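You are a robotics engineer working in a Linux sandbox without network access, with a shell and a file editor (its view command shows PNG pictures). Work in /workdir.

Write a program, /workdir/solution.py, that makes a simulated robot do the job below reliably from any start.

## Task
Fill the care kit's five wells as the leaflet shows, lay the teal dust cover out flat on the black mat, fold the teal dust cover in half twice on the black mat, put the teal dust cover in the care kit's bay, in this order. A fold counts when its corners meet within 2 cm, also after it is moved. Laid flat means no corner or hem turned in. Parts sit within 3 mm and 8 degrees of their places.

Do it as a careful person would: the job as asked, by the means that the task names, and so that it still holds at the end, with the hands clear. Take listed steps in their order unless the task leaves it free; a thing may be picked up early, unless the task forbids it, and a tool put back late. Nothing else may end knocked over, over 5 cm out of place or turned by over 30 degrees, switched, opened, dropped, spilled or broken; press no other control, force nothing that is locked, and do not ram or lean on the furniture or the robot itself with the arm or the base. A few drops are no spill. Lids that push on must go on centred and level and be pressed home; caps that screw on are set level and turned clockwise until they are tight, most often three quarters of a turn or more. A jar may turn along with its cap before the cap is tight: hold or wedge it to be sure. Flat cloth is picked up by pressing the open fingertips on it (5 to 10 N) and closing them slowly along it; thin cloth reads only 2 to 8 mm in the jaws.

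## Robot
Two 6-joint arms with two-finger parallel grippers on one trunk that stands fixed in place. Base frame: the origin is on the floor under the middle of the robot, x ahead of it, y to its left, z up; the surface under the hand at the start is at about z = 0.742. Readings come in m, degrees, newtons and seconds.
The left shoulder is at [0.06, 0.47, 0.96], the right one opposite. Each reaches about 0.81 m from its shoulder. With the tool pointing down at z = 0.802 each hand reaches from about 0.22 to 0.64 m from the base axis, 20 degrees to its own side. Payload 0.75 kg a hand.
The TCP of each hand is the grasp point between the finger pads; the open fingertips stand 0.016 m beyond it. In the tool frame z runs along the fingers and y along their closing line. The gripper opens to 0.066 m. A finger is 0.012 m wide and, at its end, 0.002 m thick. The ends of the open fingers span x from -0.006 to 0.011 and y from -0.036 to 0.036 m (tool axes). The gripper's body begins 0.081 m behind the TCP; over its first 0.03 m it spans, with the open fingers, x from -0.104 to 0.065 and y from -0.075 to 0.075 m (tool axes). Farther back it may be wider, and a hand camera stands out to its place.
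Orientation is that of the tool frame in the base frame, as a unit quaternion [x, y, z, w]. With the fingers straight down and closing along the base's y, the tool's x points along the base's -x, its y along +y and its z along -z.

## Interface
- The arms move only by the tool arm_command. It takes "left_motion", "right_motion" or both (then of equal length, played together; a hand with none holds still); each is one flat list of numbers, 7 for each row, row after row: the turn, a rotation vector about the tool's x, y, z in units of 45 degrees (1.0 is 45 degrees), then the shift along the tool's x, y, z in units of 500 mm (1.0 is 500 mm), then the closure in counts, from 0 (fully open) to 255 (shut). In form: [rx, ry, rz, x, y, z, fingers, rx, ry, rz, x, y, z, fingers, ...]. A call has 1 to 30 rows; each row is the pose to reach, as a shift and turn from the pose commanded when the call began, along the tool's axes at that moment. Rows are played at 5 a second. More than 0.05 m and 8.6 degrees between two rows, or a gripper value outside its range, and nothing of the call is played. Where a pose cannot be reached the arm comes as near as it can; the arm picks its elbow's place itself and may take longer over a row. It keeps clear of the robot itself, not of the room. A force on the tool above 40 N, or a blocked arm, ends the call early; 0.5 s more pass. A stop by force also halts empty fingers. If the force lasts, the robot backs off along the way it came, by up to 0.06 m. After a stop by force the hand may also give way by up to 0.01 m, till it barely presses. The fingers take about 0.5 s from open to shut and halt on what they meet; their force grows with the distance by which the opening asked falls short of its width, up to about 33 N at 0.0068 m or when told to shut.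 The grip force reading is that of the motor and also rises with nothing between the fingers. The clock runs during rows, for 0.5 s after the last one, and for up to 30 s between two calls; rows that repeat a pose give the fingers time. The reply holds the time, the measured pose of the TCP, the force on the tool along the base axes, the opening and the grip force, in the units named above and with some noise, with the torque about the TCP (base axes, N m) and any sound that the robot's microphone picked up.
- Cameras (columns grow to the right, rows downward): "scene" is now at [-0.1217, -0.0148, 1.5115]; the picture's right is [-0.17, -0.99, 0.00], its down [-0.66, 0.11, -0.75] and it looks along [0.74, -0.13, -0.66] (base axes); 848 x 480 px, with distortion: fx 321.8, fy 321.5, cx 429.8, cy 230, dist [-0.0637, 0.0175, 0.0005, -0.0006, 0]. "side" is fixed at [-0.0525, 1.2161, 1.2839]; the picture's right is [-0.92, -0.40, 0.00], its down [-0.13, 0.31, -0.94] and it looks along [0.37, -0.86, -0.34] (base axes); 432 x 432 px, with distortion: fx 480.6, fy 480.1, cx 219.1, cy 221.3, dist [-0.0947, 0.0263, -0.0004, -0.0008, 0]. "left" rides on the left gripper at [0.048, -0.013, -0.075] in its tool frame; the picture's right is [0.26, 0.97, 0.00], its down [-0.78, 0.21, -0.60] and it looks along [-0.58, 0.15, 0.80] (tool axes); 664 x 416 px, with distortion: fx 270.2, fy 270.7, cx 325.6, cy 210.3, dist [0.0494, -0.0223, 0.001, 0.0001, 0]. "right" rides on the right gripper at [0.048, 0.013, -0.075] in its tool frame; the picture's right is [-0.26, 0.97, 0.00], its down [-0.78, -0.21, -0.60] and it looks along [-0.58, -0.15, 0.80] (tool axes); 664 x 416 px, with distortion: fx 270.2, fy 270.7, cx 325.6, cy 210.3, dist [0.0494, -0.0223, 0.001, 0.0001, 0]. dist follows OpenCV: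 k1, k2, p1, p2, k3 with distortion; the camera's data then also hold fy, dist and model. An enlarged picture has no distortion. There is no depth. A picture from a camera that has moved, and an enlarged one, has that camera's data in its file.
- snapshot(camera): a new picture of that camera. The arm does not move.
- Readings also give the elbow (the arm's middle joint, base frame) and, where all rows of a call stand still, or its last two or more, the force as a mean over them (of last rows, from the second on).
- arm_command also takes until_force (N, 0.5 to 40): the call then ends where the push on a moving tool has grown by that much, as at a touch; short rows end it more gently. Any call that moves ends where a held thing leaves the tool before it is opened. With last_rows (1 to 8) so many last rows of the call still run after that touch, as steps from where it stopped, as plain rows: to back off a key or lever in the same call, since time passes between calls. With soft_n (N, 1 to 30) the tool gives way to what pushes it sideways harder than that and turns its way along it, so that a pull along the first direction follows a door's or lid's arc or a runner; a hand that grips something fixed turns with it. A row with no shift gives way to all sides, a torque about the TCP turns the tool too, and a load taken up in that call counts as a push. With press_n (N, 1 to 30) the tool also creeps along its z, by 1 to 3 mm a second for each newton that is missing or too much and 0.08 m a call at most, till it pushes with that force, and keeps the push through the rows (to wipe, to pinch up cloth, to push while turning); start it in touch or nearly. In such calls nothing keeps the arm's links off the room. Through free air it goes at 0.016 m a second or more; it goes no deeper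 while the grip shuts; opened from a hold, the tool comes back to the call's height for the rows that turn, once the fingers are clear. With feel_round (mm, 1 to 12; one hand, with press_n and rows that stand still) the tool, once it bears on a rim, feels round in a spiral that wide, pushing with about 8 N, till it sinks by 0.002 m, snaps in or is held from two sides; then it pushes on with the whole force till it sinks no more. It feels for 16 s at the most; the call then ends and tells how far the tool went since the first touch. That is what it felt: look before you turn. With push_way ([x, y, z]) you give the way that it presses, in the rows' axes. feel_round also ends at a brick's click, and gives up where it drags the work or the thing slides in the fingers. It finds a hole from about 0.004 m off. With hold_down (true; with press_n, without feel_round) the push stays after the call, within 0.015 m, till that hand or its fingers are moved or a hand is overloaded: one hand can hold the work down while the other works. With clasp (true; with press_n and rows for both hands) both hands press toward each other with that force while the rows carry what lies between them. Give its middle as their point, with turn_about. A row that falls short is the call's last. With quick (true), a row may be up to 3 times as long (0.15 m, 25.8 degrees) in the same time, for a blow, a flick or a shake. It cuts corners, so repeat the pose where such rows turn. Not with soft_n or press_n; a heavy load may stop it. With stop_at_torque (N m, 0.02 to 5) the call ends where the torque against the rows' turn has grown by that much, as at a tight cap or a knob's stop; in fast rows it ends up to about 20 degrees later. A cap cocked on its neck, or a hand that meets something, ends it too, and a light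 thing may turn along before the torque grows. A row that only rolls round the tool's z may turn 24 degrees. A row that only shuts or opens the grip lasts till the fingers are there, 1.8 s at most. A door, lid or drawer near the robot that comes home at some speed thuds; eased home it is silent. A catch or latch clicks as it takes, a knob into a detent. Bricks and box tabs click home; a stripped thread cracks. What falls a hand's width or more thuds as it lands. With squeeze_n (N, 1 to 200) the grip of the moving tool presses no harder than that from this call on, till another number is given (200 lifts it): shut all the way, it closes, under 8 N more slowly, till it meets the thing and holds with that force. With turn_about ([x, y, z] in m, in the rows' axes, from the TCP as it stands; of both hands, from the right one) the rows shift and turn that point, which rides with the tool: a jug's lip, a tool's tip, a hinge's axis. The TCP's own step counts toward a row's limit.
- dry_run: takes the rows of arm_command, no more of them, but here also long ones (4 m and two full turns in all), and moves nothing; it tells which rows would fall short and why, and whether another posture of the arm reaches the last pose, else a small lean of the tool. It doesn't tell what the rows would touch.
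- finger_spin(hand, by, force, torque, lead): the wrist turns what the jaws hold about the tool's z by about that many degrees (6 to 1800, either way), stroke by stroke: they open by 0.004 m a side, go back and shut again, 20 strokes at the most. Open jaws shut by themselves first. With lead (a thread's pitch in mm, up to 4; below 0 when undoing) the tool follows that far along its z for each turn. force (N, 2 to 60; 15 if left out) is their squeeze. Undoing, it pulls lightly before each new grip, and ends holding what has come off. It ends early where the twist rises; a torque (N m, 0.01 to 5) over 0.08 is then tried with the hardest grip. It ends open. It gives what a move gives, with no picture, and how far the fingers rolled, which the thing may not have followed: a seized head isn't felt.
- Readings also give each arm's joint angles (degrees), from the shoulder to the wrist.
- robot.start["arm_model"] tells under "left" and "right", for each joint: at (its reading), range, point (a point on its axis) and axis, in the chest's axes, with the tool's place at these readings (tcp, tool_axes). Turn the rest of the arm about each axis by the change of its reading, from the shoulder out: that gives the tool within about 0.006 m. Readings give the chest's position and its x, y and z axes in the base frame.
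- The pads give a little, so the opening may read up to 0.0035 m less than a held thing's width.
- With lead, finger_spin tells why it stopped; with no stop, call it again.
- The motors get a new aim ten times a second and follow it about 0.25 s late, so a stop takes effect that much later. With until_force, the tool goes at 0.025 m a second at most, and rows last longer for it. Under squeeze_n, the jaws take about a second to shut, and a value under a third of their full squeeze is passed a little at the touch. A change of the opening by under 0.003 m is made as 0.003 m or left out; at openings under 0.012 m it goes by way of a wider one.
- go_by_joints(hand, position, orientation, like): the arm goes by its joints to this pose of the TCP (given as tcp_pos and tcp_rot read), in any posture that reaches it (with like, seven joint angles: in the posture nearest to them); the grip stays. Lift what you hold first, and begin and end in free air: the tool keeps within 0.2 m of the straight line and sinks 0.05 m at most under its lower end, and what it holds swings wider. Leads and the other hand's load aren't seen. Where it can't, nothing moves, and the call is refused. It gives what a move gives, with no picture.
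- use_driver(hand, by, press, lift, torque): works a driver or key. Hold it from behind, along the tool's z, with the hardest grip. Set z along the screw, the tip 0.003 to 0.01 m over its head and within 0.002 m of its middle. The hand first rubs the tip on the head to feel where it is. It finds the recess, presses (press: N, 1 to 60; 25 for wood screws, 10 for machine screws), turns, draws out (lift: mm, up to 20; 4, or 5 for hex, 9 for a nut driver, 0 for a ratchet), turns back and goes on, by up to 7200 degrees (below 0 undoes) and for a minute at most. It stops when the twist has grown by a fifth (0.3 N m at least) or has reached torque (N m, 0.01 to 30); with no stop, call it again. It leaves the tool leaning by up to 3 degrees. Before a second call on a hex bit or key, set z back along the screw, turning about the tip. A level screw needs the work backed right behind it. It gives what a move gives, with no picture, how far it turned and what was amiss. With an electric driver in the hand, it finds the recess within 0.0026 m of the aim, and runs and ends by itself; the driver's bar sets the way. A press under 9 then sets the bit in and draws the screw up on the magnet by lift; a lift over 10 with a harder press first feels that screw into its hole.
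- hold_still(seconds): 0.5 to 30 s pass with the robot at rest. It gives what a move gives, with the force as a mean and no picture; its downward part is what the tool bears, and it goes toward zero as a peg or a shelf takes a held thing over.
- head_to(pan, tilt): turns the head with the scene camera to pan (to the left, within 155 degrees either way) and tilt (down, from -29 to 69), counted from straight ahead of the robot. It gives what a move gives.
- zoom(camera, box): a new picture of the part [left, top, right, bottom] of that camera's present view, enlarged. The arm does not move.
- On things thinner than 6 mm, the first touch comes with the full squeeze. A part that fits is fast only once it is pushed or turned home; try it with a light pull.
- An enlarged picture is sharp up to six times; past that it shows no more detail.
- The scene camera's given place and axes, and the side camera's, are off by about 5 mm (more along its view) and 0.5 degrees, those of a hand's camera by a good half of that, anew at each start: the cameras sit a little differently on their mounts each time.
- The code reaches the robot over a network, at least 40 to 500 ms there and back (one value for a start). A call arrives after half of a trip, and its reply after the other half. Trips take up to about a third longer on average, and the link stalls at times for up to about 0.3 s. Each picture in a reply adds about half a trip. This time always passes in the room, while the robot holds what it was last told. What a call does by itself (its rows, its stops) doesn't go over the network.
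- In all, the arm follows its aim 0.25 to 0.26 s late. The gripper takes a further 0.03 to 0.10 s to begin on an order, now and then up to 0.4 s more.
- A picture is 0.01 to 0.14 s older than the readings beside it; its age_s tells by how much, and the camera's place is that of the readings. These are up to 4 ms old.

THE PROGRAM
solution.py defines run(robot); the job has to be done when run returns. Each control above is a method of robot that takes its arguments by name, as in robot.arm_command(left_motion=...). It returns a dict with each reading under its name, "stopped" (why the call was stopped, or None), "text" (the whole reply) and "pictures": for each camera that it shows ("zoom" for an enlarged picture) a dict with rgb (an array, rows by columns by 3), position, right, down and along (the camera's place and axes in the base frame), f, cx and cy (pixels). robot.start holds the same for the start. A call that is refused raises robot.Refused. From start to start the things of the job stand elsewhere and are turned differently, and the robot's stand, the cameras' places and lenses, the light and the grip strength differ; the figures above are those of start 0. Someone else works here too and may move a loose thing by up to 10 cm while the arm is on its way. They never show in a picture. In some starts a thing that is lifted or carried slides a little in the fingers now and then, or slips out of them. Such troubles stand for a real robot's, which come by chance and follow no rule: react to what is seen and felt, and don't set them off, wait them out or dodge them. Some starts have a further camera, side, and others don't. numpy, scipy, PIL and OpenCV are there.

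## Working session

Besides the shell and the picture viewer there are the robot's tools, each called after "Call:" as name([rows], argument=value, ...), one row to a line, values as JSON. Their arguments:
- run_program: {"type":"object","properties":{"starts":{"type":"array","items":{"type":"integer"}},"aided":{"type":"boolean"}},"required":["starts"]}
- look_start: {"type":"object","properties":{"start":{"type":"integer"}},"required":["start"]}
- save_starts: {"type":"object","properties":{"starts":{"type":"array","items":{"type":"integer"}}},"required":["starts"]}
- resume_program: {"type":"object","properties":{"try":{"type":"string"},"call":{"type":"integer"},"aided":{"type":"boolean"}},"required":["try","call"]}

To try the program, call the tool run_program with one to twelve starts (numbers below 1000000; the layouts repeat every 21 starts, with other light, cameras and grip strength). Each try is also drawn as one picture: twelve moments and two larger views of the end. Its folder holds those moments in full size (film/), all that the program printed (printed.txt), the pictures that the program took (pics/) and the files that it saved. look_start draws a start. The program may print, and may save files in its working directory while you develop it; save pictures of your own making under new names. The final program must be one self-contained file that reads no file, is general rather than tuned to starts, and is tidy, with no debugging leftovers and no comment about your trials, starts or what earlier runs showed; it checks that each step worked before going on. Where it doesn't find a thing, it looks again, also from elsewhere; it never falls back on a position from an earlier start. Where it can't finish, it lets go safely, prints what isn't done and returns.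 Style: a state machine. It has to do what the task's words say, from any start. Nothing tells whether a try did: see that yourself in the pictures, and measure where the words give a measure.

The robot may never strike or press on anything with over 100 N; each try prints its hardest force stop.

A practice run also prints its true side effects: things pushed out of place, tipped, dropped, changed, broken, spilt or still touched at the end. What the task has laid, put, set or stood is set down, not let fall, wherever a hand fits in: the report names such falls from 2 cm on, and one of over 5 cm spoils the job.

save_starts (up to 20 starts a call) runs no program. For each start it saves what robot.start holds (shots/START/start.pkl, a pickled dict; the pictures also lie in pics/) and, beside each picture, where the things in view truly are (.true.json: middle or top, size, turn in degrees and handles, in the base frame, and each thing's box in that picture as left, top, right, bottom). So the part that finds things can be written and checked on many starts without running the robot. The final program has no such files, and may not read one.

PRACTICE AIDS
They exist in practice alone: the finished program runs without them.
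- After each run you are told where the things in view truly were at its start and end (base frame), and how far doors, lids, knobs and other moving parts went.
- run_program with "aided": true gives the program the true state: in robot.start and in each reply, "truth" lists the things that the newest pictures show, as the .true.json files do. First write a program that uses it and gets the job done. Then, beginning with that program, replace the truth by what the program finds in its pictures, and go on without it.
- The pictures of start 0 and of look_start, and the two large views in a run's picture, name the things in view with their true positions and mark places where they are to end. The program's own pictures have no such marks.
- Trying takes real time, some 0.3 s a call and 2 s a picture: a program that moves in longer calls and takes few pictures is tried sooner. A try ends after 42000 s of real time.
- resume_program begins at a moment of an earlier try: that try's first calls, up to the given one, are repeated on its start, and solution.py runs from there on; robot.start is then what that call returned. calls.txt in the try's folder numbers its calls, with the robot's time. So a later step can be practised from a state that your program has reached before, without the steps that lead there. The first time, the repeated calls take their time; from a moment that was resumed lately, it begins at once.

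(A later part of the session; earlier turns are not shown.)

```bash
cd /workdir/dev; cat p7_moves.py p7_pinch.py
```

```text
# ---------------------------------------------------------------- handling the containers

SQUEEZE = 24.0

# the hand, how high on the item and how deep it grips, its axes there and at the goal, the goal, and whether that is a well
Move = collections.namedtuple("Move", "name height depth take put goal packs")


def swing_onto(start, end):
    """The shortest turn that takes one direction onto another."""
    normal = cross(start, end)
    return rot(unit(normal) * math.atan2(length(normal), start @ end))


def stands(place):
    return place.axis[2] > 0.8


def grip_pose(place, axes, height, depth):
    """The pose in which the fingers reach so deep past the item's axis, at this height on it."""
    return tip_pose(place.foot + height * place.axis + depth * axes[:, 2], axes)


def best_grip(arm, place, tilt, height, depth, opening, blocks):
    """The best axes for a hand that is tilted so far against the item's axis: (cost, axes) or None."""
    options, frame = [], swing_onto(UP, place.axis)
    for azimuth in heading(place.axis) + np.arange(0, 360, 15):
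        axes = frame @ attitude(azimuth, tilt)
        pose = grip_pose(place, axes, height, depth)
        swing, stretch = wrap(azimuth_of(axes) - arm.bearing(pose[0])), arm.stretch(*pose)
        if axes[2, 2] < -0.55 and abs(axes[2, 1]) < 0.2 and abs(swing) < 140 and 0.24 < stretch < 0.583:
            gap = hand_gap(pose, opening, blocks)
            if gap > 0.003:
                view = least_gap(blocks, np.linspace(place.foot, pose[0] + axes @ CAMERA_PLACE + 0.03 * UP, 12))
                cost = (8 * (1 + axes[2, 2]) + (swing / 90) ** 2 + 60 * max(stretch - 0.565, 0)
                        + 200 * max(0.016 - gap, 0) + 150 * np.clip(0.012 - view, 0, 0.02))
                options.append((cost, axes, pose))
    for cost, axes, pose in sorted(options, key=lambda option: option[0]):
        q = arm.posture(*pose)
        if q is not None and abs(q[5]) < 2.6 and q[4] > 0.3 and forearm_gap(arm, q, blocks) > 0.01:
            return cost, axes
    return None


def clear_opening(item, packs=False):
    return min(2 * item.radius + (0.009 if packs else 0.022), FULL_OPENING)


def plan_move(arms, item, place, goal, blocks, packs=False):
    """The best way for one of these arms to take the item from its place to the goal; or None."""
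    if stands(place):
        tilts, height, depth = range(0, 30 if packs else 50, 10), item.grip, 0.007
    else:
        tilts = (-45, 45, -36, 36, -54, 54) if stands(goal) else (-90, 90, -70, 70, -55, 55)
        height, depth = item.height / 2, min(item.radius - 0.004, 0.01)
    moves = []
    for arm, tilt in itertools.product(arms, tilts):
        take = best_grip(arm, place, tilt, height, depth, clear_opening(item), blocks)
        put = take and best_grip(arm, goal, tilt, height, depth, clear_opening(item, packs), blocks)
        if put:
            moves.append((take[0] + put[0], Move(arm.name, height, depth, take[1], put[1], goal, packs)))
    return min(moves, key=lambda move: move[0])[1] if moves else None


def grips(arm, item):
    return abs(arm.opening - 2 * item.radius + 0.001) < 0.006


class Load:
    """An item in a hand: its place in the tool's frame, and how its near side looks from the hand camera."""

    def __init__(self, arm, item, place, camera):
        self.arm, self.item = arm, item
        pos, axes = arm.pose
        self.foot, self.axis = (place.foot - pos) @ axes * [1, 0, 1], unit(place.axis @ axes * [1, 0, 1])
        self.facing = unit(cross(cross(self.axis, CAMERA_PLACE - self.foot), self.axis))
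        self.marks = self.markings(camera, self.foot, self.axis, self.facing)

    @property
    def place(self):
        pos, axes = self.arm.pose
        return Place(pos + axes @ self.foot, axes @ self.axis)

    @property
    def points(self):
        return hull_points(self.item, Place(self.foot, self.axis))

    def held(self):
        return grips(self.arm, self.item)

    def pose_for(self, place, axes):
        """The tool's pose, with axes near these, that brings the item to this place."""
        axes = swing_onto(axes @ self.axis, place.axis) @ axes
        return place.foot - axes @ self.foot, axes

    def markings(self, camera, feet, axis, facing):
        """The changes of shade along lines up the item's near side, for each of these places of its foot."""
        pos, axes = self.arm.pose
        angles = np.radians(np.linspace(-50, 50, 15))[:, None, None]
        lines = (self.item.radius * (np.cos(angles) * facing + np.sin(angles) * cross(axis, facing))
                 + np.outer(np.arange(0.003, self.item.rings[-1][0] + 0.004, 0.001), axis))
        shades = sample(np.log(camera.rgb.min(2) + 20.0), camera.pixel(pos + (feet[..., None, None, :] + lines) @ axes.T), 0.0)
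        changes = np.tanh(8 * ndimage.gaussian_filter1d(shades, 1.0, order=1, mode="nearest"))
        return unit(changes.reshape(*feet.shape[:-1], -1))

    def review(self, camera):
        """Finds out from the hand's picture how the item has slid in the fingers; True if it has swung in them."""
        options, slides, pivot = [], np.arange(-0.024, 0.0241, 0.0005), TIP - [0.0, 0.0, 0.007]
        for swing in (degrees for degrees in range(-45, 46) if not 0 < abs(degrees) < 5):
            turn = rot([0.0, math.radians(swing), 0.0])
            feet = pivot + (self.foot - pivot + np.outer(slides, self.axis)) @ turn.T
            match = self.markings(camera, feet, turn @ self.axis, turn @ self.facing) @ self.marks - 3 * abs(slides)
            options.append((match.max() - 0.12 * bool(swing), feet[match.argmax()], turn, swing))
        match, foot, turn, swing = max(options, key=lambda option: option[0])
        hook("review", self, match, foot, swing)
        if match > 0.4:
            self.foot, self.axis, self.facing = foot, turn @ self.axis, turn @ self.facing
        return match > 0.4 and swing != 0

# ---------------------------------------------------------------- handling the cloth

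STIFFNESS = np.array([340.0, 340.0, 340.0, 100.0, 100.0, 100.0])  # N m a radian, for each joint
PRESS = 7.0
LAYER = 0.002


class Slip(Trouble):
    """What a hand held has left it."""


class Pinch:
    """Where and how a hand pinches cloth.

    layers counts the cloth under the finger on the tool's -y and +y side; still is the side (-1 or 1) whose
    finger stays put while the other sweeps, or 0 if both move.
    """

    def __init__(self, point, azimuth, tilt, opening, layers, still=0, cost=0.0):
        self.point, self.azimuth, self.tilt, self.opening = np.array(point[:2], float), azimuth, tilt, opening
        self.layers, self.still, self.cost = layers, still, cost
        self.base = MAT_Z

    def pose(self, rise=0.0, opening=None):
        """The tool's pose once the jaws have closed to this opening."""
        opening = max(self.opening if opening is None else opening, 2 * LAYER * max(*self.layers, 1))
        low, high = (max(LAYER * count - 0.001, 0.0006) for count in self.layers)
        bank = float(np.clip((high - low) / opening, -0.12, 0.12))
        centre = self.point + self.still * way(self.azimuth + 90) * (self.opening - opening) / 2
        level = (low + high) / 2 + self.still * (high - low - bank * opening) / 2
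        level += 0.005 * abs(math.sin(math.radians(self.tilt)))
        return tip_pose(at(centre, self.base + level + rise), attitude(self.azimuth, self.tilt, math.degrees(bank)))

    def shut(self):
        """Where the fingers meet."""
        return self.point + self.still * way(self.azimuth + 90) * self.opening / 2


def azimuth_of(axes):
    return heading(axes[:, 1]) - 90


def upright(arm, tip, azimuth):
    """The pose with the fingers' ends at tip, as upright as the reach and as near the azimuth as the wrist allows."""
    bearing = arm.bearing(tip)
    return leaned(arm, np.asarray(tip, float), attitude(bearing + np.clip(wrap(azimuth - bearing), -120, 120)))


def pinch_options(arm, point, jaw_way, opening, layers, still, blocks, cost=0.0):
    """The ways, best first, in which the arm can pinch with jaws that close along jaw_way."""
    options = []
    for flip in (1, -1):
        azimuth = jaw_way - 90 * flip
        swing = wrap(azimuth - arm.bearing(point))
        for tilt in (-40, -34, -28, -20, -10, 0, 10, 20, 28, 34, 40) if abs(swing) < 145 else ():
            plan = Pinch(point, azimuth, tilt, opening, layers[::flip], still * flip)
            stretch = [arm.stretch(*plan.pose(0.0, width)) for width in (opening, 0.0)]
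            plan.cost = cost + (tilt / 25) ** 2 + (swing / 80) ** 2 + max(0, max(stretch) - 0.57) * 80
            if min(stretch) > 0.24 and max(stretch) < 0.588:
                options.append(plan)
    for plan in sorted(options, key=lambda plan: plan.cost):
        if hand_gap(plan.pose(), opening, blocks) > 0.005:
            q = arm.posture(*plan.pose())
            if q is not None and abs(q[5]) < 2.6 and q[4] > 0.3 and forearm_gap(arm, q, blocks) > 0.01:
                yield plan


def plan_pinch(arm, outline, spot, jaw_way, blocks, weight=1.0):
    """The best way for this arm to pinch the cloth at the spot, with jaws closing about along jaw_way; or None."""
    plans = []
    for off in sorted(range(-60, 61, 10), key=abs):
        cost = weight * (off / 20) ** 2
        if all(cost < plan.cost for plan in plans):
            point, opening = outline.bite(spot, jaw_way + off, 0.056)
            layers = (outline.inside(point + np.outer([-1, 1], way(jaw_way + off)) * opening / 2) > 0).astype(int)
            plans += itertools.islice(pinch_options(arm, point, jaw_way + off, opening, layers, layers[1] - layers[0],
                                                    blocks, cost), 1)
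    return min(plans, key=lambda plan: plan.cost, default=None)


def plan_tip_pinch(arm, outline, tip, blocks):
    """A pinch astride a pointed tip, or across the edge of a blunt one."""
    pointed = tip.angle < 118
    spot = tip.point + tip.inward * (0.022 if tip.angle < 85 else 0.016)
    return plan_pinch(arm, outline, spot, heading(tip.inward) + 90 * pointed, blocks, weight=1.0 if pointed else 0.3)


def holds(arm):
    return arm.grip > 250 and arm.opening > 0.0003


def pressed(rig, postures, openings, forces):
    """Rows that follow the postures while the jaws change and the fingertips press down with these forces."""
    tracks = {}
    for name, track in postures.items():
        tracks[name] = rig.aims(name, track, openings.get(name))
        for row, q, force in zip(tracks[name], track[1:], np.linspace(*forces, len(track))[1:]):
            pos, _, points, ways = rig[name].chain(q)
            row[:6] -= force * Arm.jacobian(pos, points, ways)[2] / STIFFNESS
    return tracks


def touch_down(rig, poses, force):
    """Lowers the fingertips to these poses and presses; returns the postures at which they touch."""
    descent = rig.trace({name: [pose] for name, pose in poses.items()}, 0.035, 36)
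    tracks = pressed(rig, descent, {}, (0.0, 0.0))
    for name, track in tracks.items():
        pos, _, points, ways = rig[name].chain(descent[name][-1])
        track.append(track[-1] - np.r_[force * Arm.jacobian(pos, points, ways)[2] / STIFFNESS, 0])
    rig.send(tracks)
    return {name: track[-1] for name, track in descent.items()}


def dab(rig, spots, blocks=None, layers=1):
    """Presses cloth flat at these spots with shut fingers; without blocks, the hands go straight there."""
    def poses(rise):
        return {name: upright(rig[name], at(spot, MAT_Z + rise), rig[name].bearing(spot)) for name, spot in spots.items()}

    above = {name: [pose] for name, pose in poses(0.04).items()}
    if blocks is None:
        rig.move(above, opening=0.0)
    else:
        travel(rig, poses(0.04), blocks, 0.0)
    touch_down(rig, poses(0.001 + layers * LAYER), 5.0)
    rig.move(above, 0.08)


def pinch(rig, plans, blocks):
    """Presses the open fingertips down, closes them slowly and lifts a little; returns the hands that hold cloth."""
    travel(rig, {name: plan.pose(0.035) for name, plan in plans.items()}, blocks,
           {name: plan.opening for name, plan in plans.items()})
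    return pinch_here(rig, plans)


def pinch_here(rig, plans):
    hook("hover", rig, plans)
    postures = {name: [q] for name, q in touch_down(rig, {name: plan.pose() for name, plan in plans.items()}, PRESS).items()}
    hook("down", rig, plans)
    for share in np.linspace(1, 0, 17)[1:]:
        for name, plan in plans.items():
            q = rig[name].solve(*plan.pose(0.0, share * plan.opening), postures[name][-1])
            postures[name].append(postures[name][-1] if q is None else q)
    tracks = pressed(rig, postures, dict.fromkeys(plans, 0.0), (PRESS, 0.7 * PRESS))
    while tracks and not rig.send(tracks):
        done = max(int(min(np.interp(-rig[name].opening, [-plan.opening, 0], [0, 16]) for name, plan in plans.items())),
                   20 - len(next(iter(tracks.values()))))
        tracks = {name: track[done - 16:] for name, track in tracks.items()} if done < 16 else None
    hook("shut", rig, plans)
    rig.jaws(plans, 0.0)
    for _ in range(3):
        if rig.move({name: [plan.pose(0.035, 0.0)] for name, plan in plans.items()}, speed=0.05, opening=0.0):
            break
    hook("lift", rig, plans)
    return [name for name in plans if holds(rig[name])]


def carry_along(rig, postures, holders=None):
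    """Moves hands, of which these or all hold something, and goes on after a stop as long as they still hold it."""
    for _ in range(4):
        arrived = rig.follow(postures)
        if not all(holds(rig[name]) for name in holders or postures):
            raise Slip("the load slipped out of the fingers")
        if arrived:
            return
        done = int(np.argmin(sum(length(np.array(track) - rig[name].q) for name, track in postures.items())))
        postures = {name: [rig[name].q] + track[min(done + 1, len(track) - 1):] for name, track in postures.items()}
    raise Trouble(f"the hand keeps being stopped: {rig.stopped}")


def carry(rig, paths, speed=0.13):
    carry_along(rig, rig.trace(paths, speed, 36))


def held_path(rig, pinches, steps):
    """Poses that carry what these pinches hold, taut and as one piece, through steps of (place, rise, turn)."""
    poses = {name: plan.pose(0.0, 0.0) for name, plan in pinches.items()}
    tips = {name: pos + axes @ TIP for name, (pos, axes) in poses.items()}
    middle, paths = np.mean(list(tips.values()), 0), {}
    for name, (_, axes) in poses.items():
        offset = tips[name] - middle + 0.0013 * unit(tips[name] - middle)
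        turns = [rot(UP * math.radians(turn)) for *_, turn in steps]
        paths[name] = [leaned(rig[name], at(place, middle[2] + rise) + turn @ offset, turn @ axes, 0.585)
                       for (place, rise, _), turn in zip(steps, turns)]
    return paths


def let_go(rig, aways, opening=0.03):
    """Opens the jaws, each toward the given direction while its other finger stays put, and lifts them clear."""
    starts = {}
    for name, away in aways.items():
        axes = rig[name].pose[1]
        shift = axes[:, 1] * float(np.clip(3 * (at(away, 0.0) @ axes[:, 1]), -1, 1)) * opening / 2
        starts[name] = rig[name].tip + at(shift, max(shift[2], 0.0) + 0.001), axes
    rig.move({name: [leaned(rig[name], tip, axes, 0.588)] for name, (tip, axes) in starts.items()}, 0.02, opening=opening)
    rig.move({name: [leaned(rig[name], tip + at(aways[name] * out, up), axes, 0.588) for out, up in ((0.004, 0.025), (0.01, 0.06))]
              for name, (tip, axes) in starts.items()}, speed=0.08, opening=opening)


def flat_axes(side, direction, dip, roll=0.0):
    """Tool axes for a flat grip from the left or the right: one finger above the other, pointing down by dip."""
    return attitude(side * direction, 90 - dip) @ rot([0, 0, -side * math.radians(90 + roll)])


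def flat_pose(tip, axes, opening):
    """The pose that puts the end of the lower finger at tip."""
    return tip_pose(tip + axes[:, 1] * np.sign(axes[2, 1]) * opening / 2, axes)
```

```bash
cd /workdir/dev; sed -n 300,470p p8_job.py; cat p6_cloth.py
```

```text
        goal = self.move.goal
        self.lower(Place(goal.foot + 0.006 * UP, goal.axis), 2)
        for depth in (0.002, 0.005):
            if self.lower(Place(goal.foot - depth * UP, goal.axis), 2) > 0.0015:
                break
        seen = self.load.place
        self.places[self.number] = Place(at(seen.foot, goal.foot[2]), goal.axis)
        self.release(clear_opening(ITEMS[self.number]))
        return "plan_item" if stands(goal) and self.tries[self.number] == 1 else "next_item"

    def feel_for_well(self):
        """Lets the foot of the load circle on the rim till it sinks; True if it has."""
        rig, load, name = self.rig, self.load, self.move.name
        rig.move({name: [load.arm.pose]})
        rig.send({name: [np.r_[load.arm.aim, load.arm.grip]] * 3}, press_n=9, feel_round=4, push_way=(-load.axis).tolist())
        load.arm.aim, load.arm.adrift = load.arm.q - load.arm.play(load.arm.q)[0], True
        hook("felt", self)
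        return not load.review(rig.look(name)) and load.place.foot[2] < WELL_Z - 0.003

    def insert(self):
        """Lowers the container into its well, feeling for it if it meets the rim, and presses it home."""
        rig, number, load, name = self.rig, self.number, self.load, self.move.name
        for height, rows in ((0.015, 3), (0.007, 2)):
            self.lower(self.kit.seat(number, WELL_Z + height), rows)
        rig.settle({name: load.pose_for(self.kit.seat(number, WELL_Z + 0.005), self.move.put)}, 0.0008, 2)
        blocked = any(self.lower(self.kit.seat(number, WELL_Z - depth), 2) > 0.0027 for depth in (0.0, 0.0035, 0.008))
        if not blocked or self.feel_for_well():
            for depth in (0.002, 0.005):
                if self.lower(Place(at(load.place.foot, FLOOR_Z - depth), UP), 3) > 0.002:
                    break
            camera = rig.look(name)
            hook("home", self, camera)
            if not load.review(camera) and load.place.foot[2] < FLOOR_Z + 0.012:
                self.places[number] = self.kit.seat(number)
                self.packed.add(number)
                self.release(clear_opening(load.item, True))
                self.blocks = self.around(None) + [self.kit.block]
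                return "next_item"
        self.tries[number] += 1
        if self.tries[number] >= 7:
            raise Trouble(f"the {load.item.name} does not go into its well")
        return "deliver"

    def recover_item(self):
        """Puts back what the hand still holds, and starts on the container afresh."""
        if self.load is not None and self.load.held():
            place = self.places[self.number]
            self.bring(Place(place.foot + 0.02 * UP, place.axis), self.move.take)
            self.move = self.move._replace(goal=place, put=self.move.take, packs=False)
            self.set_down()
        elif self.load is not None:
            self.release(clear_opening(self.load.item))
            self.rig.wait(2.0)
        return "next_item"

    # ------------------------------------------------------------ spreading the cloth

    def see_cloth(self, tag):
        for grow in ((0.04, 0.08), (0.2, 0.45)):
            camera = self.rig.enlarge(at(self.mat.place((MAT_HALF + grow) * [[-1, -1], [1, -1], [1, 1], [-1, 1]]), MAT_Z))
            self.cloth = find_cloth(camera)
            hook("see", self, camera, tag)
            if self.cloth is not None and (self.holder or not self.cloth.cut_off):
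                break
        if self.cloth is None:
            raise Trouble("the dust cover is not in sight")
        return self.cloth

    def lies_flat(self, cloth):
        """True if the silhouette is the whole rectangle, on the mat and with four sharp corners."""
        if cloth.area < 0.985 * CLOTH.prod():
            return False
        corners, tips = cloth.hem_corners(), cloth.corners()
        sides = length(corners - np.roll(corners, -1, 0)) - np.tile(CLOTH, 2)
        blunt = ((corners - tips) * unit(corners - cloth.centre)).sum(1)
        print("flat?", round(cloth.area / CLOTH.prod(), 3), sides.round(3), blunt.round(3), abs(self.mat.local(tips)).max(0).round(3))
        return sides.min() > -0.025 and blunt.max() < 0.0115 and (abs(self.mat.local(tips)) < MAT_HALF).all()

    def inspect(self):
        self.holder = None
        self.park()
        cloth = self.see_cloth("inspect")
        if self.lies_flat(cloth):
            return "smooth"
        self.rounds += 1
        hems = cloth.long_hems()
        print("hems", [round(hem[0], 2) for hem in hems])
        for doubt, *tips in hems:
            pinches = doubt < 1.5 and self.lays < 4 and self.plan_pair(cloth, tips)
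            if pinches:
                self.lays += 1
                if not self.take(pinches):
                    return "inspect"
                turn = 90 - heading(pinches["left"].point - pinches["right"].point)
                self.span, self.azimuths = HEM_SPAN, {name: plan.azimuth + turn for name, plan in pinches.items()}
                return "lay_out"
        self.lays = 0
        return "pick_up"

    def plan_pair(self, cloth, tips):
        """Pinches for the left and the right hand at these two tips, or None."""
        pinches = {}
        for name, tip in zip(HANDS, tips):
            pinches[name] = plan_tip_pinch(self.rig[name], cloth, tip, self.blocks)
        if None in pinches.values():
            return None
        gap = between_hands(*(plan.pose() for plan in pinches.values()))
        return pinches if gap > 0.02 else None

    def take(self, pinches):
        """Pinches the cloth; unless every hand gets hold of it, they all put it down again."""
        if len(pinch(self.rig, pinches, self.blocks)) == len(pinches):
            self.missed = []
            return True
        print("a pinch missed the dust cover")
        self.missed += [plan.point for plan in pinches.values()]
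        self.put_down(pinches)
        return False

    def put_down(self, names):
        rig = self.rig
        held = [name for name in names if holds(rig[name])]
        if held:
            rig.move({name: [leaned(rig[name], at(rig[name].tip, MAT_Z + 0.012), rig[name].pose[1], 0.585)] for name in held}, 0.1)
        let_go(rig, dict.fromkeys(names, np.zeros(2)))

    def pick_up(self):
        """Takes the tip that looks most like a corner."""
        cloth, options = self.cloth, []
        for tip, name in itertools.product(cloth.tips, HANDS):
            plan = plan_tip_pinch(self.rig[name], cloth, tip, self.blocks)
            if plan:
                missed = sum(length(point - plan.point) < 0.03 for point in self.missed)
                options.append((max(tip.angle, 100) / 20 + 10 * tip.clutter + 0.3 * plan.cost + missed, name, plan))
        if not options:
            raise Trouble("no hand can pinch the dust cover where it lies")
        _, name, plan = min(options, key=lambda option: option[0])
        if not self.take({name: plan}):
            return "inspect"
        self.holder = name
        return "trail"

    def trail(self):
        """Lets the cloth hang from one hand and trails it over the mat: what hung lowest is a corner."""
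        rig, name = self.rig, self.holder
        arm, side, middle = rig[name], SIDE[name], self.mat.centre
        spot, direction = np.array([middle[0] - 0.1, np.clip(-0.16 * side, middle[1] - 0.17, middle[1] + 0.17)]), way(72 * side)
        azimuth, tip = azimuth_of(arm.pose[1]), arm.tip
        carry(rig, {name: [upright(arm, tip + 0.12 * UP, azimuth), upright(arm, at((tip[:2] + spot) / 2, 1.1), azimuth),
                           upright(arm, at(spot, 1.27), arm.bearing(spot))]}, 0.18)
        rig.wait(1.0)
        carry(rig, {name: [upright(arm, at(spot + direction * out, z), arm.bearing(spot))
                           for out, z in ((0.1, 1.2), (0.22, 1.09), (0.33, 0.99), (0.44, 0.95))]})
        self.direction = direction
        return "take_tail"

    def tail_of(self, cloth):
        tip = min(cloth.tips, key=lambda tip: tip.point @ self.direction)
        outermost = cloth.points[np.argmin(cloth.points @ self.direction)]
        return tip if (tip.point - outermost) @ self.direction < 0.015 else cloth.tip_at(outermost)

    def take_tail(self):
        """The other hand takes the end that trailed last; if it cannot, that end is to be picked up afresh."""
        rig, other = self.rig, OTHER[self.holder]
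        for _ in range(3):
            cloth = self.see_cloth("tail")
            tail = self.tail_of(cloth)
            print("tail", tail, "reach", length(at(tail.point, MAT_Z) - rig[self.holder].tip))
            plan = plan_tip_pinch(rig[other], cloth, tail, self.blocks)
            if plan is None or between_hands(plan.pose(), rig[self.holder].pose) < 0.03:
                break

# ---------------------------------------------------------------- seeing the cloth

CLOTH = np.array([0.30, 0.44])  # along x and y, once it is laid out
STRIP, PACKET = CLOTH / [2, 1], CLOTH / 2
HEM_SPAN, DIAGONAL_SPAN = 0.422, 0.485  # between two pinches, when the cloth is taut
CLOTH_Z = MAT_Z + 0.0012

Tip = collections.namedtuple("Tip", "point inward angle clutter")


def teal(camera):
    """Mask of the cloth's colour."""
    red, green, blue = cv2.split(cv2.GaussianBlur(camera.rgb.astype(np.float32), (0, 0), 0.8))
    cyan = np.minimum(green, blue)
    return (cyan - red > 0.24 * cyan + 4) & (abs(green - blue) < 0.55 * (np.maximum(green, blue) - red))


def dark_lines(camera, mask):
    """The thin shadows that hems and folds throw on the cloth below them, from 0 to 1."""
    value = cv2.GaussianBlur(np.log(camera.rgb[..., 1:].astype(np.float32).mean(2) + 3), (0, 0), 1.0)
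    xx, yy, xy = (cv2.Sobel(value, -1, dx, dy, ksize=3) / 4 for dx, dy in ((2, 0), (0, 2), (1, 1)))
    ridge = (xx + yy) / 2 + np.hypot((xx - yy) / 2, xy)
    within = cv2.erode(mask.astype(np.uint8), np.ones((5, 5), np.uint8)) > 0
    grain = max(float(np.median(ridge[within])), 0.002) if within.any() else 1.0
    return cv2.dilate(np.clip(ridge / (3 * grain) - 1, 0, 1) * within, np.ones((3, 3), np.uint8))


class Outline:
    """The cloth's silhouette and the lines within it, laid onto the mat's plane."""

    def __init__(self, camera, contour, z):
        self.cut_off = bool(((contour < 2) | (contour > camera.size - 3)).any())
        points = camera.ground(ndimage.gaussian_filter1d(contour, 1.0, axis=0, mode="wrap"), z)[:, :2]
        if cv2.contourArea(points.astype(np.float32), True) < 0:
            points = points[::-1]
        closed = np.vstack([points, points[:1]])
        run = np.r_[0, np.cumsum(length(np.diff(closed, axis=0)))]
        marks = np.arange(0, run[-1], 0.001)
        self.points = np.c_[np.interp(marks, run, closed[:, 0]), np.interp(marks, run, closed[:, 1])]
        self.area = cv2.contourArea(points.astype(np.float32))
        self.grid = Grid(points.min(0) - 0.06, points.max(0) + 0.06, 0.001)
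        self.mask = self.grid.fill(points)
        self.centre = self.grid.xy[self.mask].mean(0)
        self.depth = self.grid.cell * (ndimage.distance_transform_edt(self.mask) - ndimage.distance_transform_edt(~self.mask))
        seen = cv2.fillPoly(np.zeros(camera.rgb.shape[:2], np.uint8), [contour.astype(np.int32)], 1)
        self.lines = self.grid.view(camera, z, dark_lines(camera, seen))
        self.tips = self.find_tips()

    def inside(self, xy):
        """How far inside the silhouette these points lie; below zero outside."""
        return self.grid.read(self.depth, xy, -0.06, 1)

    def find_tips(self):
        """The places where the silhouette comes to a point."""
        def opening_angle(reach):
            ahead, behind = (np.roll(self.points, k, 0) - self.points for k in (-reach, reach))
            angle = np.arctan2((normal_of(ahead) * behind).sum(1), (ahead * behind).sum(1)) % (2 * np.pi)
            return np.degrees(angle), unit(unit(ahead) + unit(behind))

        wide, inward = opening_angle(25)
        angle = 0.6 * wide + 0.4 * opening_angle(8)[0]
        tips = []
        for i in np.flatnonzero((angle == ndimage.minimum_filter1d(angle, 51, mode="wrap")) & (angle < 150)):
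            near = self.mask & (length(self.grid.xy - self.points[i]) < 0.035)
            tips.append(Tip(self.points[i], inward[i], angle[i], float(self.lines[near].mean()) if near.any() else 1.0))
        return tips

    def hem_between(self, start, end):
        """The likeliest hem from one point to another: the share of it that shows, and its length."""
        along, offsets = np.linspace(start, end, int(length(end - start) / 0.004)), np.arange(-0.06, 0.0601, 0.002)
        step = length(along[1] - along[0])
        places = along[:, None] + offsets[:, None] * normal_of(unit(end - start))
        shows = np.maximum(self.grid.read(self.lines, places, 0.0, 1), abs(self.inside(places)) < 0.003)
        moves = np.arange(-2, 3)
        detour = 2 * (np.hypot(1, moves * 0.002 / step) - 1)
        cost, origins = abs(offsets) * 1000, []
        for row in shows[1:]:
            options = np.array([np.roll(np.r_[cost, [1e3] * 2], move)[:-2] for move in moves]) + detour[:, None]
            origins.append(moves[options.argmin(0)])
            cost = options.min(0) + 1 - row
        path = [int(np.argmin(cost + abs(offsets) * 1000))]
        for origin in reversed(origins):
            path.append(path[-1] - origin[path[-1]])
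        path = np.array(path[::-1])
        rise = np.diff(ndimage.gaussian_filter1d(offsets[path], 2, mode="nearest"))
        return float(shows[np.arange(len(path)), path].mean()), float(np.hypot(step, rise).sum())

    def long_hems(self):
        """Pairs of tips that look like the ends of a long hem, as (doubt, left tip, right tip), best first."""
        found = []
        for one, two in itertools.combinations([tip for tip in self.tips if tip.angle < 135], 2):
            if CLOTH[1] - 0.09 < length(one.point - two.point) < CLOTH[1] + 0.025:
                share, span = self.hem_between(one.point, two.point)
                ends = sum(2 * tip.clutter + max(0.0, tip.angle - 100) / 100 for tip in (one, two))
                far_side = (one.point[0] + two.point[0]) / 2 > self.centre[0] + 0.02
                doubt = 4 * (1 - share) + 20 * max(0.0, abs(span - CLOTH[1] + 0.005) - 0.01) + ends + 0.3 * far_side
                found.append((doubt, *sorted((one, two), key=lambda tip: -tip.point[1])))
        return sorted(found, key=lambda hem: hem[0])

    def box(self):
        """Corners of the tightest rectangle: near left, far left, far right, near right."""
        corners = cv2.boxPoints(cv2.minAreaRect(self.points.astype(np.float32))).astype(float)
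        return corners[[np.argmax(corners @ way(direction)) for direction in (135, 45, -45, -135)]]

    def rectangle(self):
        """Middle of the tightest rectangle, the direction of its long sides, and its width and length."""
        middle, sides, turn = cv2.minAreaRect(self.points.astype(np.float32))
        return np.array(middle), way(turn if sides[0] > sides[1] else turn + 90), np.sort(sides)

    def edge(self, point, direction):
        """Where the silhouette ends along the direction, near this point."""
        steps = np.arange(-0.05, 0.05, 0.0005)
        within = steps[self.inside(point + steps[:, None] * direction) > 0]
        if not len(within):
            raise Trouble("the dust cover does not lie as it should")
        return point + direction * within.max()

    def corners(self):
        """The silhouette's outermost points toward the corners of its box."""
        box = self.box()
        outward = unit(box - np.roll(box, 1, 0)) + unit(box - np.roll(box, -1, 0))
        return self.points[np.argmax(self.points @ outward.T, 0)]

    def hem_corners(self):
        """The corners as the hems near them point to them; a curled tip does not mislead here."""
        box = self.box()
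        ways = np.stack([unit(box - np.roll(box, turn, 0)) for turn in (1, -1)], 1)
        return np.array([sum(out * (self.edge(corner - 0.055 * other, out) @ out) for out, other in (pair, pair[::-1]))
                         for corner, pair in zip(self.corners(), ways)])

    def outer_corner(self, near, along, out):
        """Where the outermost of the stacked hems meet, near this point; along and out are their outward ways."""
        end = self.edge(near - 0.04 * out, along) @ along
        flank = self.points[(abs(self.points @ along - end + 0.012) < 0.02) & (abs((self.points - near) @ out) < 0.06)]
        if not len(flank):
            raise Trouble("the dust cover does not lie as it should")
        return along * end + out * (flank @ out).max()

    def tip_at(self, point):
        near = self.grid.xy[self.mask & (length(self.grid.xy - point) < 0.035)]
        return Tip(point, unit(near.mean(0) - point), 360 * len(near) * self.grid.cell ** 2 / (math.pi * 0.035 ** 2), 0.0)

    def bite(self, spot, jaw_way, widest):
        """Middle and opening of jaws that close through the spot: astride the cloth, or else across its nearer edge."""
        steps, direction = np.arange(-0.06, 0.0601, 0.001), way(jaw_way)
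        lines = spot + steps[:, None, None] * direction + np.array([[-0.006], [0.0], [0.006]]) * normal_of(direction)
        free = (self.inside(lines) < 0).all(1)
        low, high = max(steps[free & (steps < 0)], default=-0.06), min(steps[free & (steps > 0)], default=0.06)
        if high - low < 0.052:
            return spot + direction * (low + high) / 2, min(high - low + 0.018, 0.064)
        edge, sign = (low, 1) if -low < high else (high, -1)
        return spot + direction * (edge + sign * (widest / 2 - 0.007)), widest


def find_cloth(camera, z=CLOTH_Z):
    mask = cv2.morphologyEx(teal(camera).astype(np.uint8), cv2.MORPH_OPEN, np.ones((2, 2), np.uint8))
    mask = cv2.morphologyEx(mask, cv2.MORPH_CLOSE, np.ones((3, 3), np.uint8))
    contours = [c[:, 0].astype(float) for c in cv2.findContours(mask, cv2.RETR_EXTERNAL, cv2.CHAIN_APPROX_NONE)[0]
                if len(c) > 20]
    contours = [c for c in contours if (camera.ray(c)[:, 2] < -0.2).all() and camera.ground(c, z)[:, 0].min() < 0.8]
    if not contours:
        return None
    outline = Outline(camera, max(contours, key=lambda c: cv2.contourArea(c.astype(np.float32))), z)
    return outline if outline.area > 0.003 else None
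```

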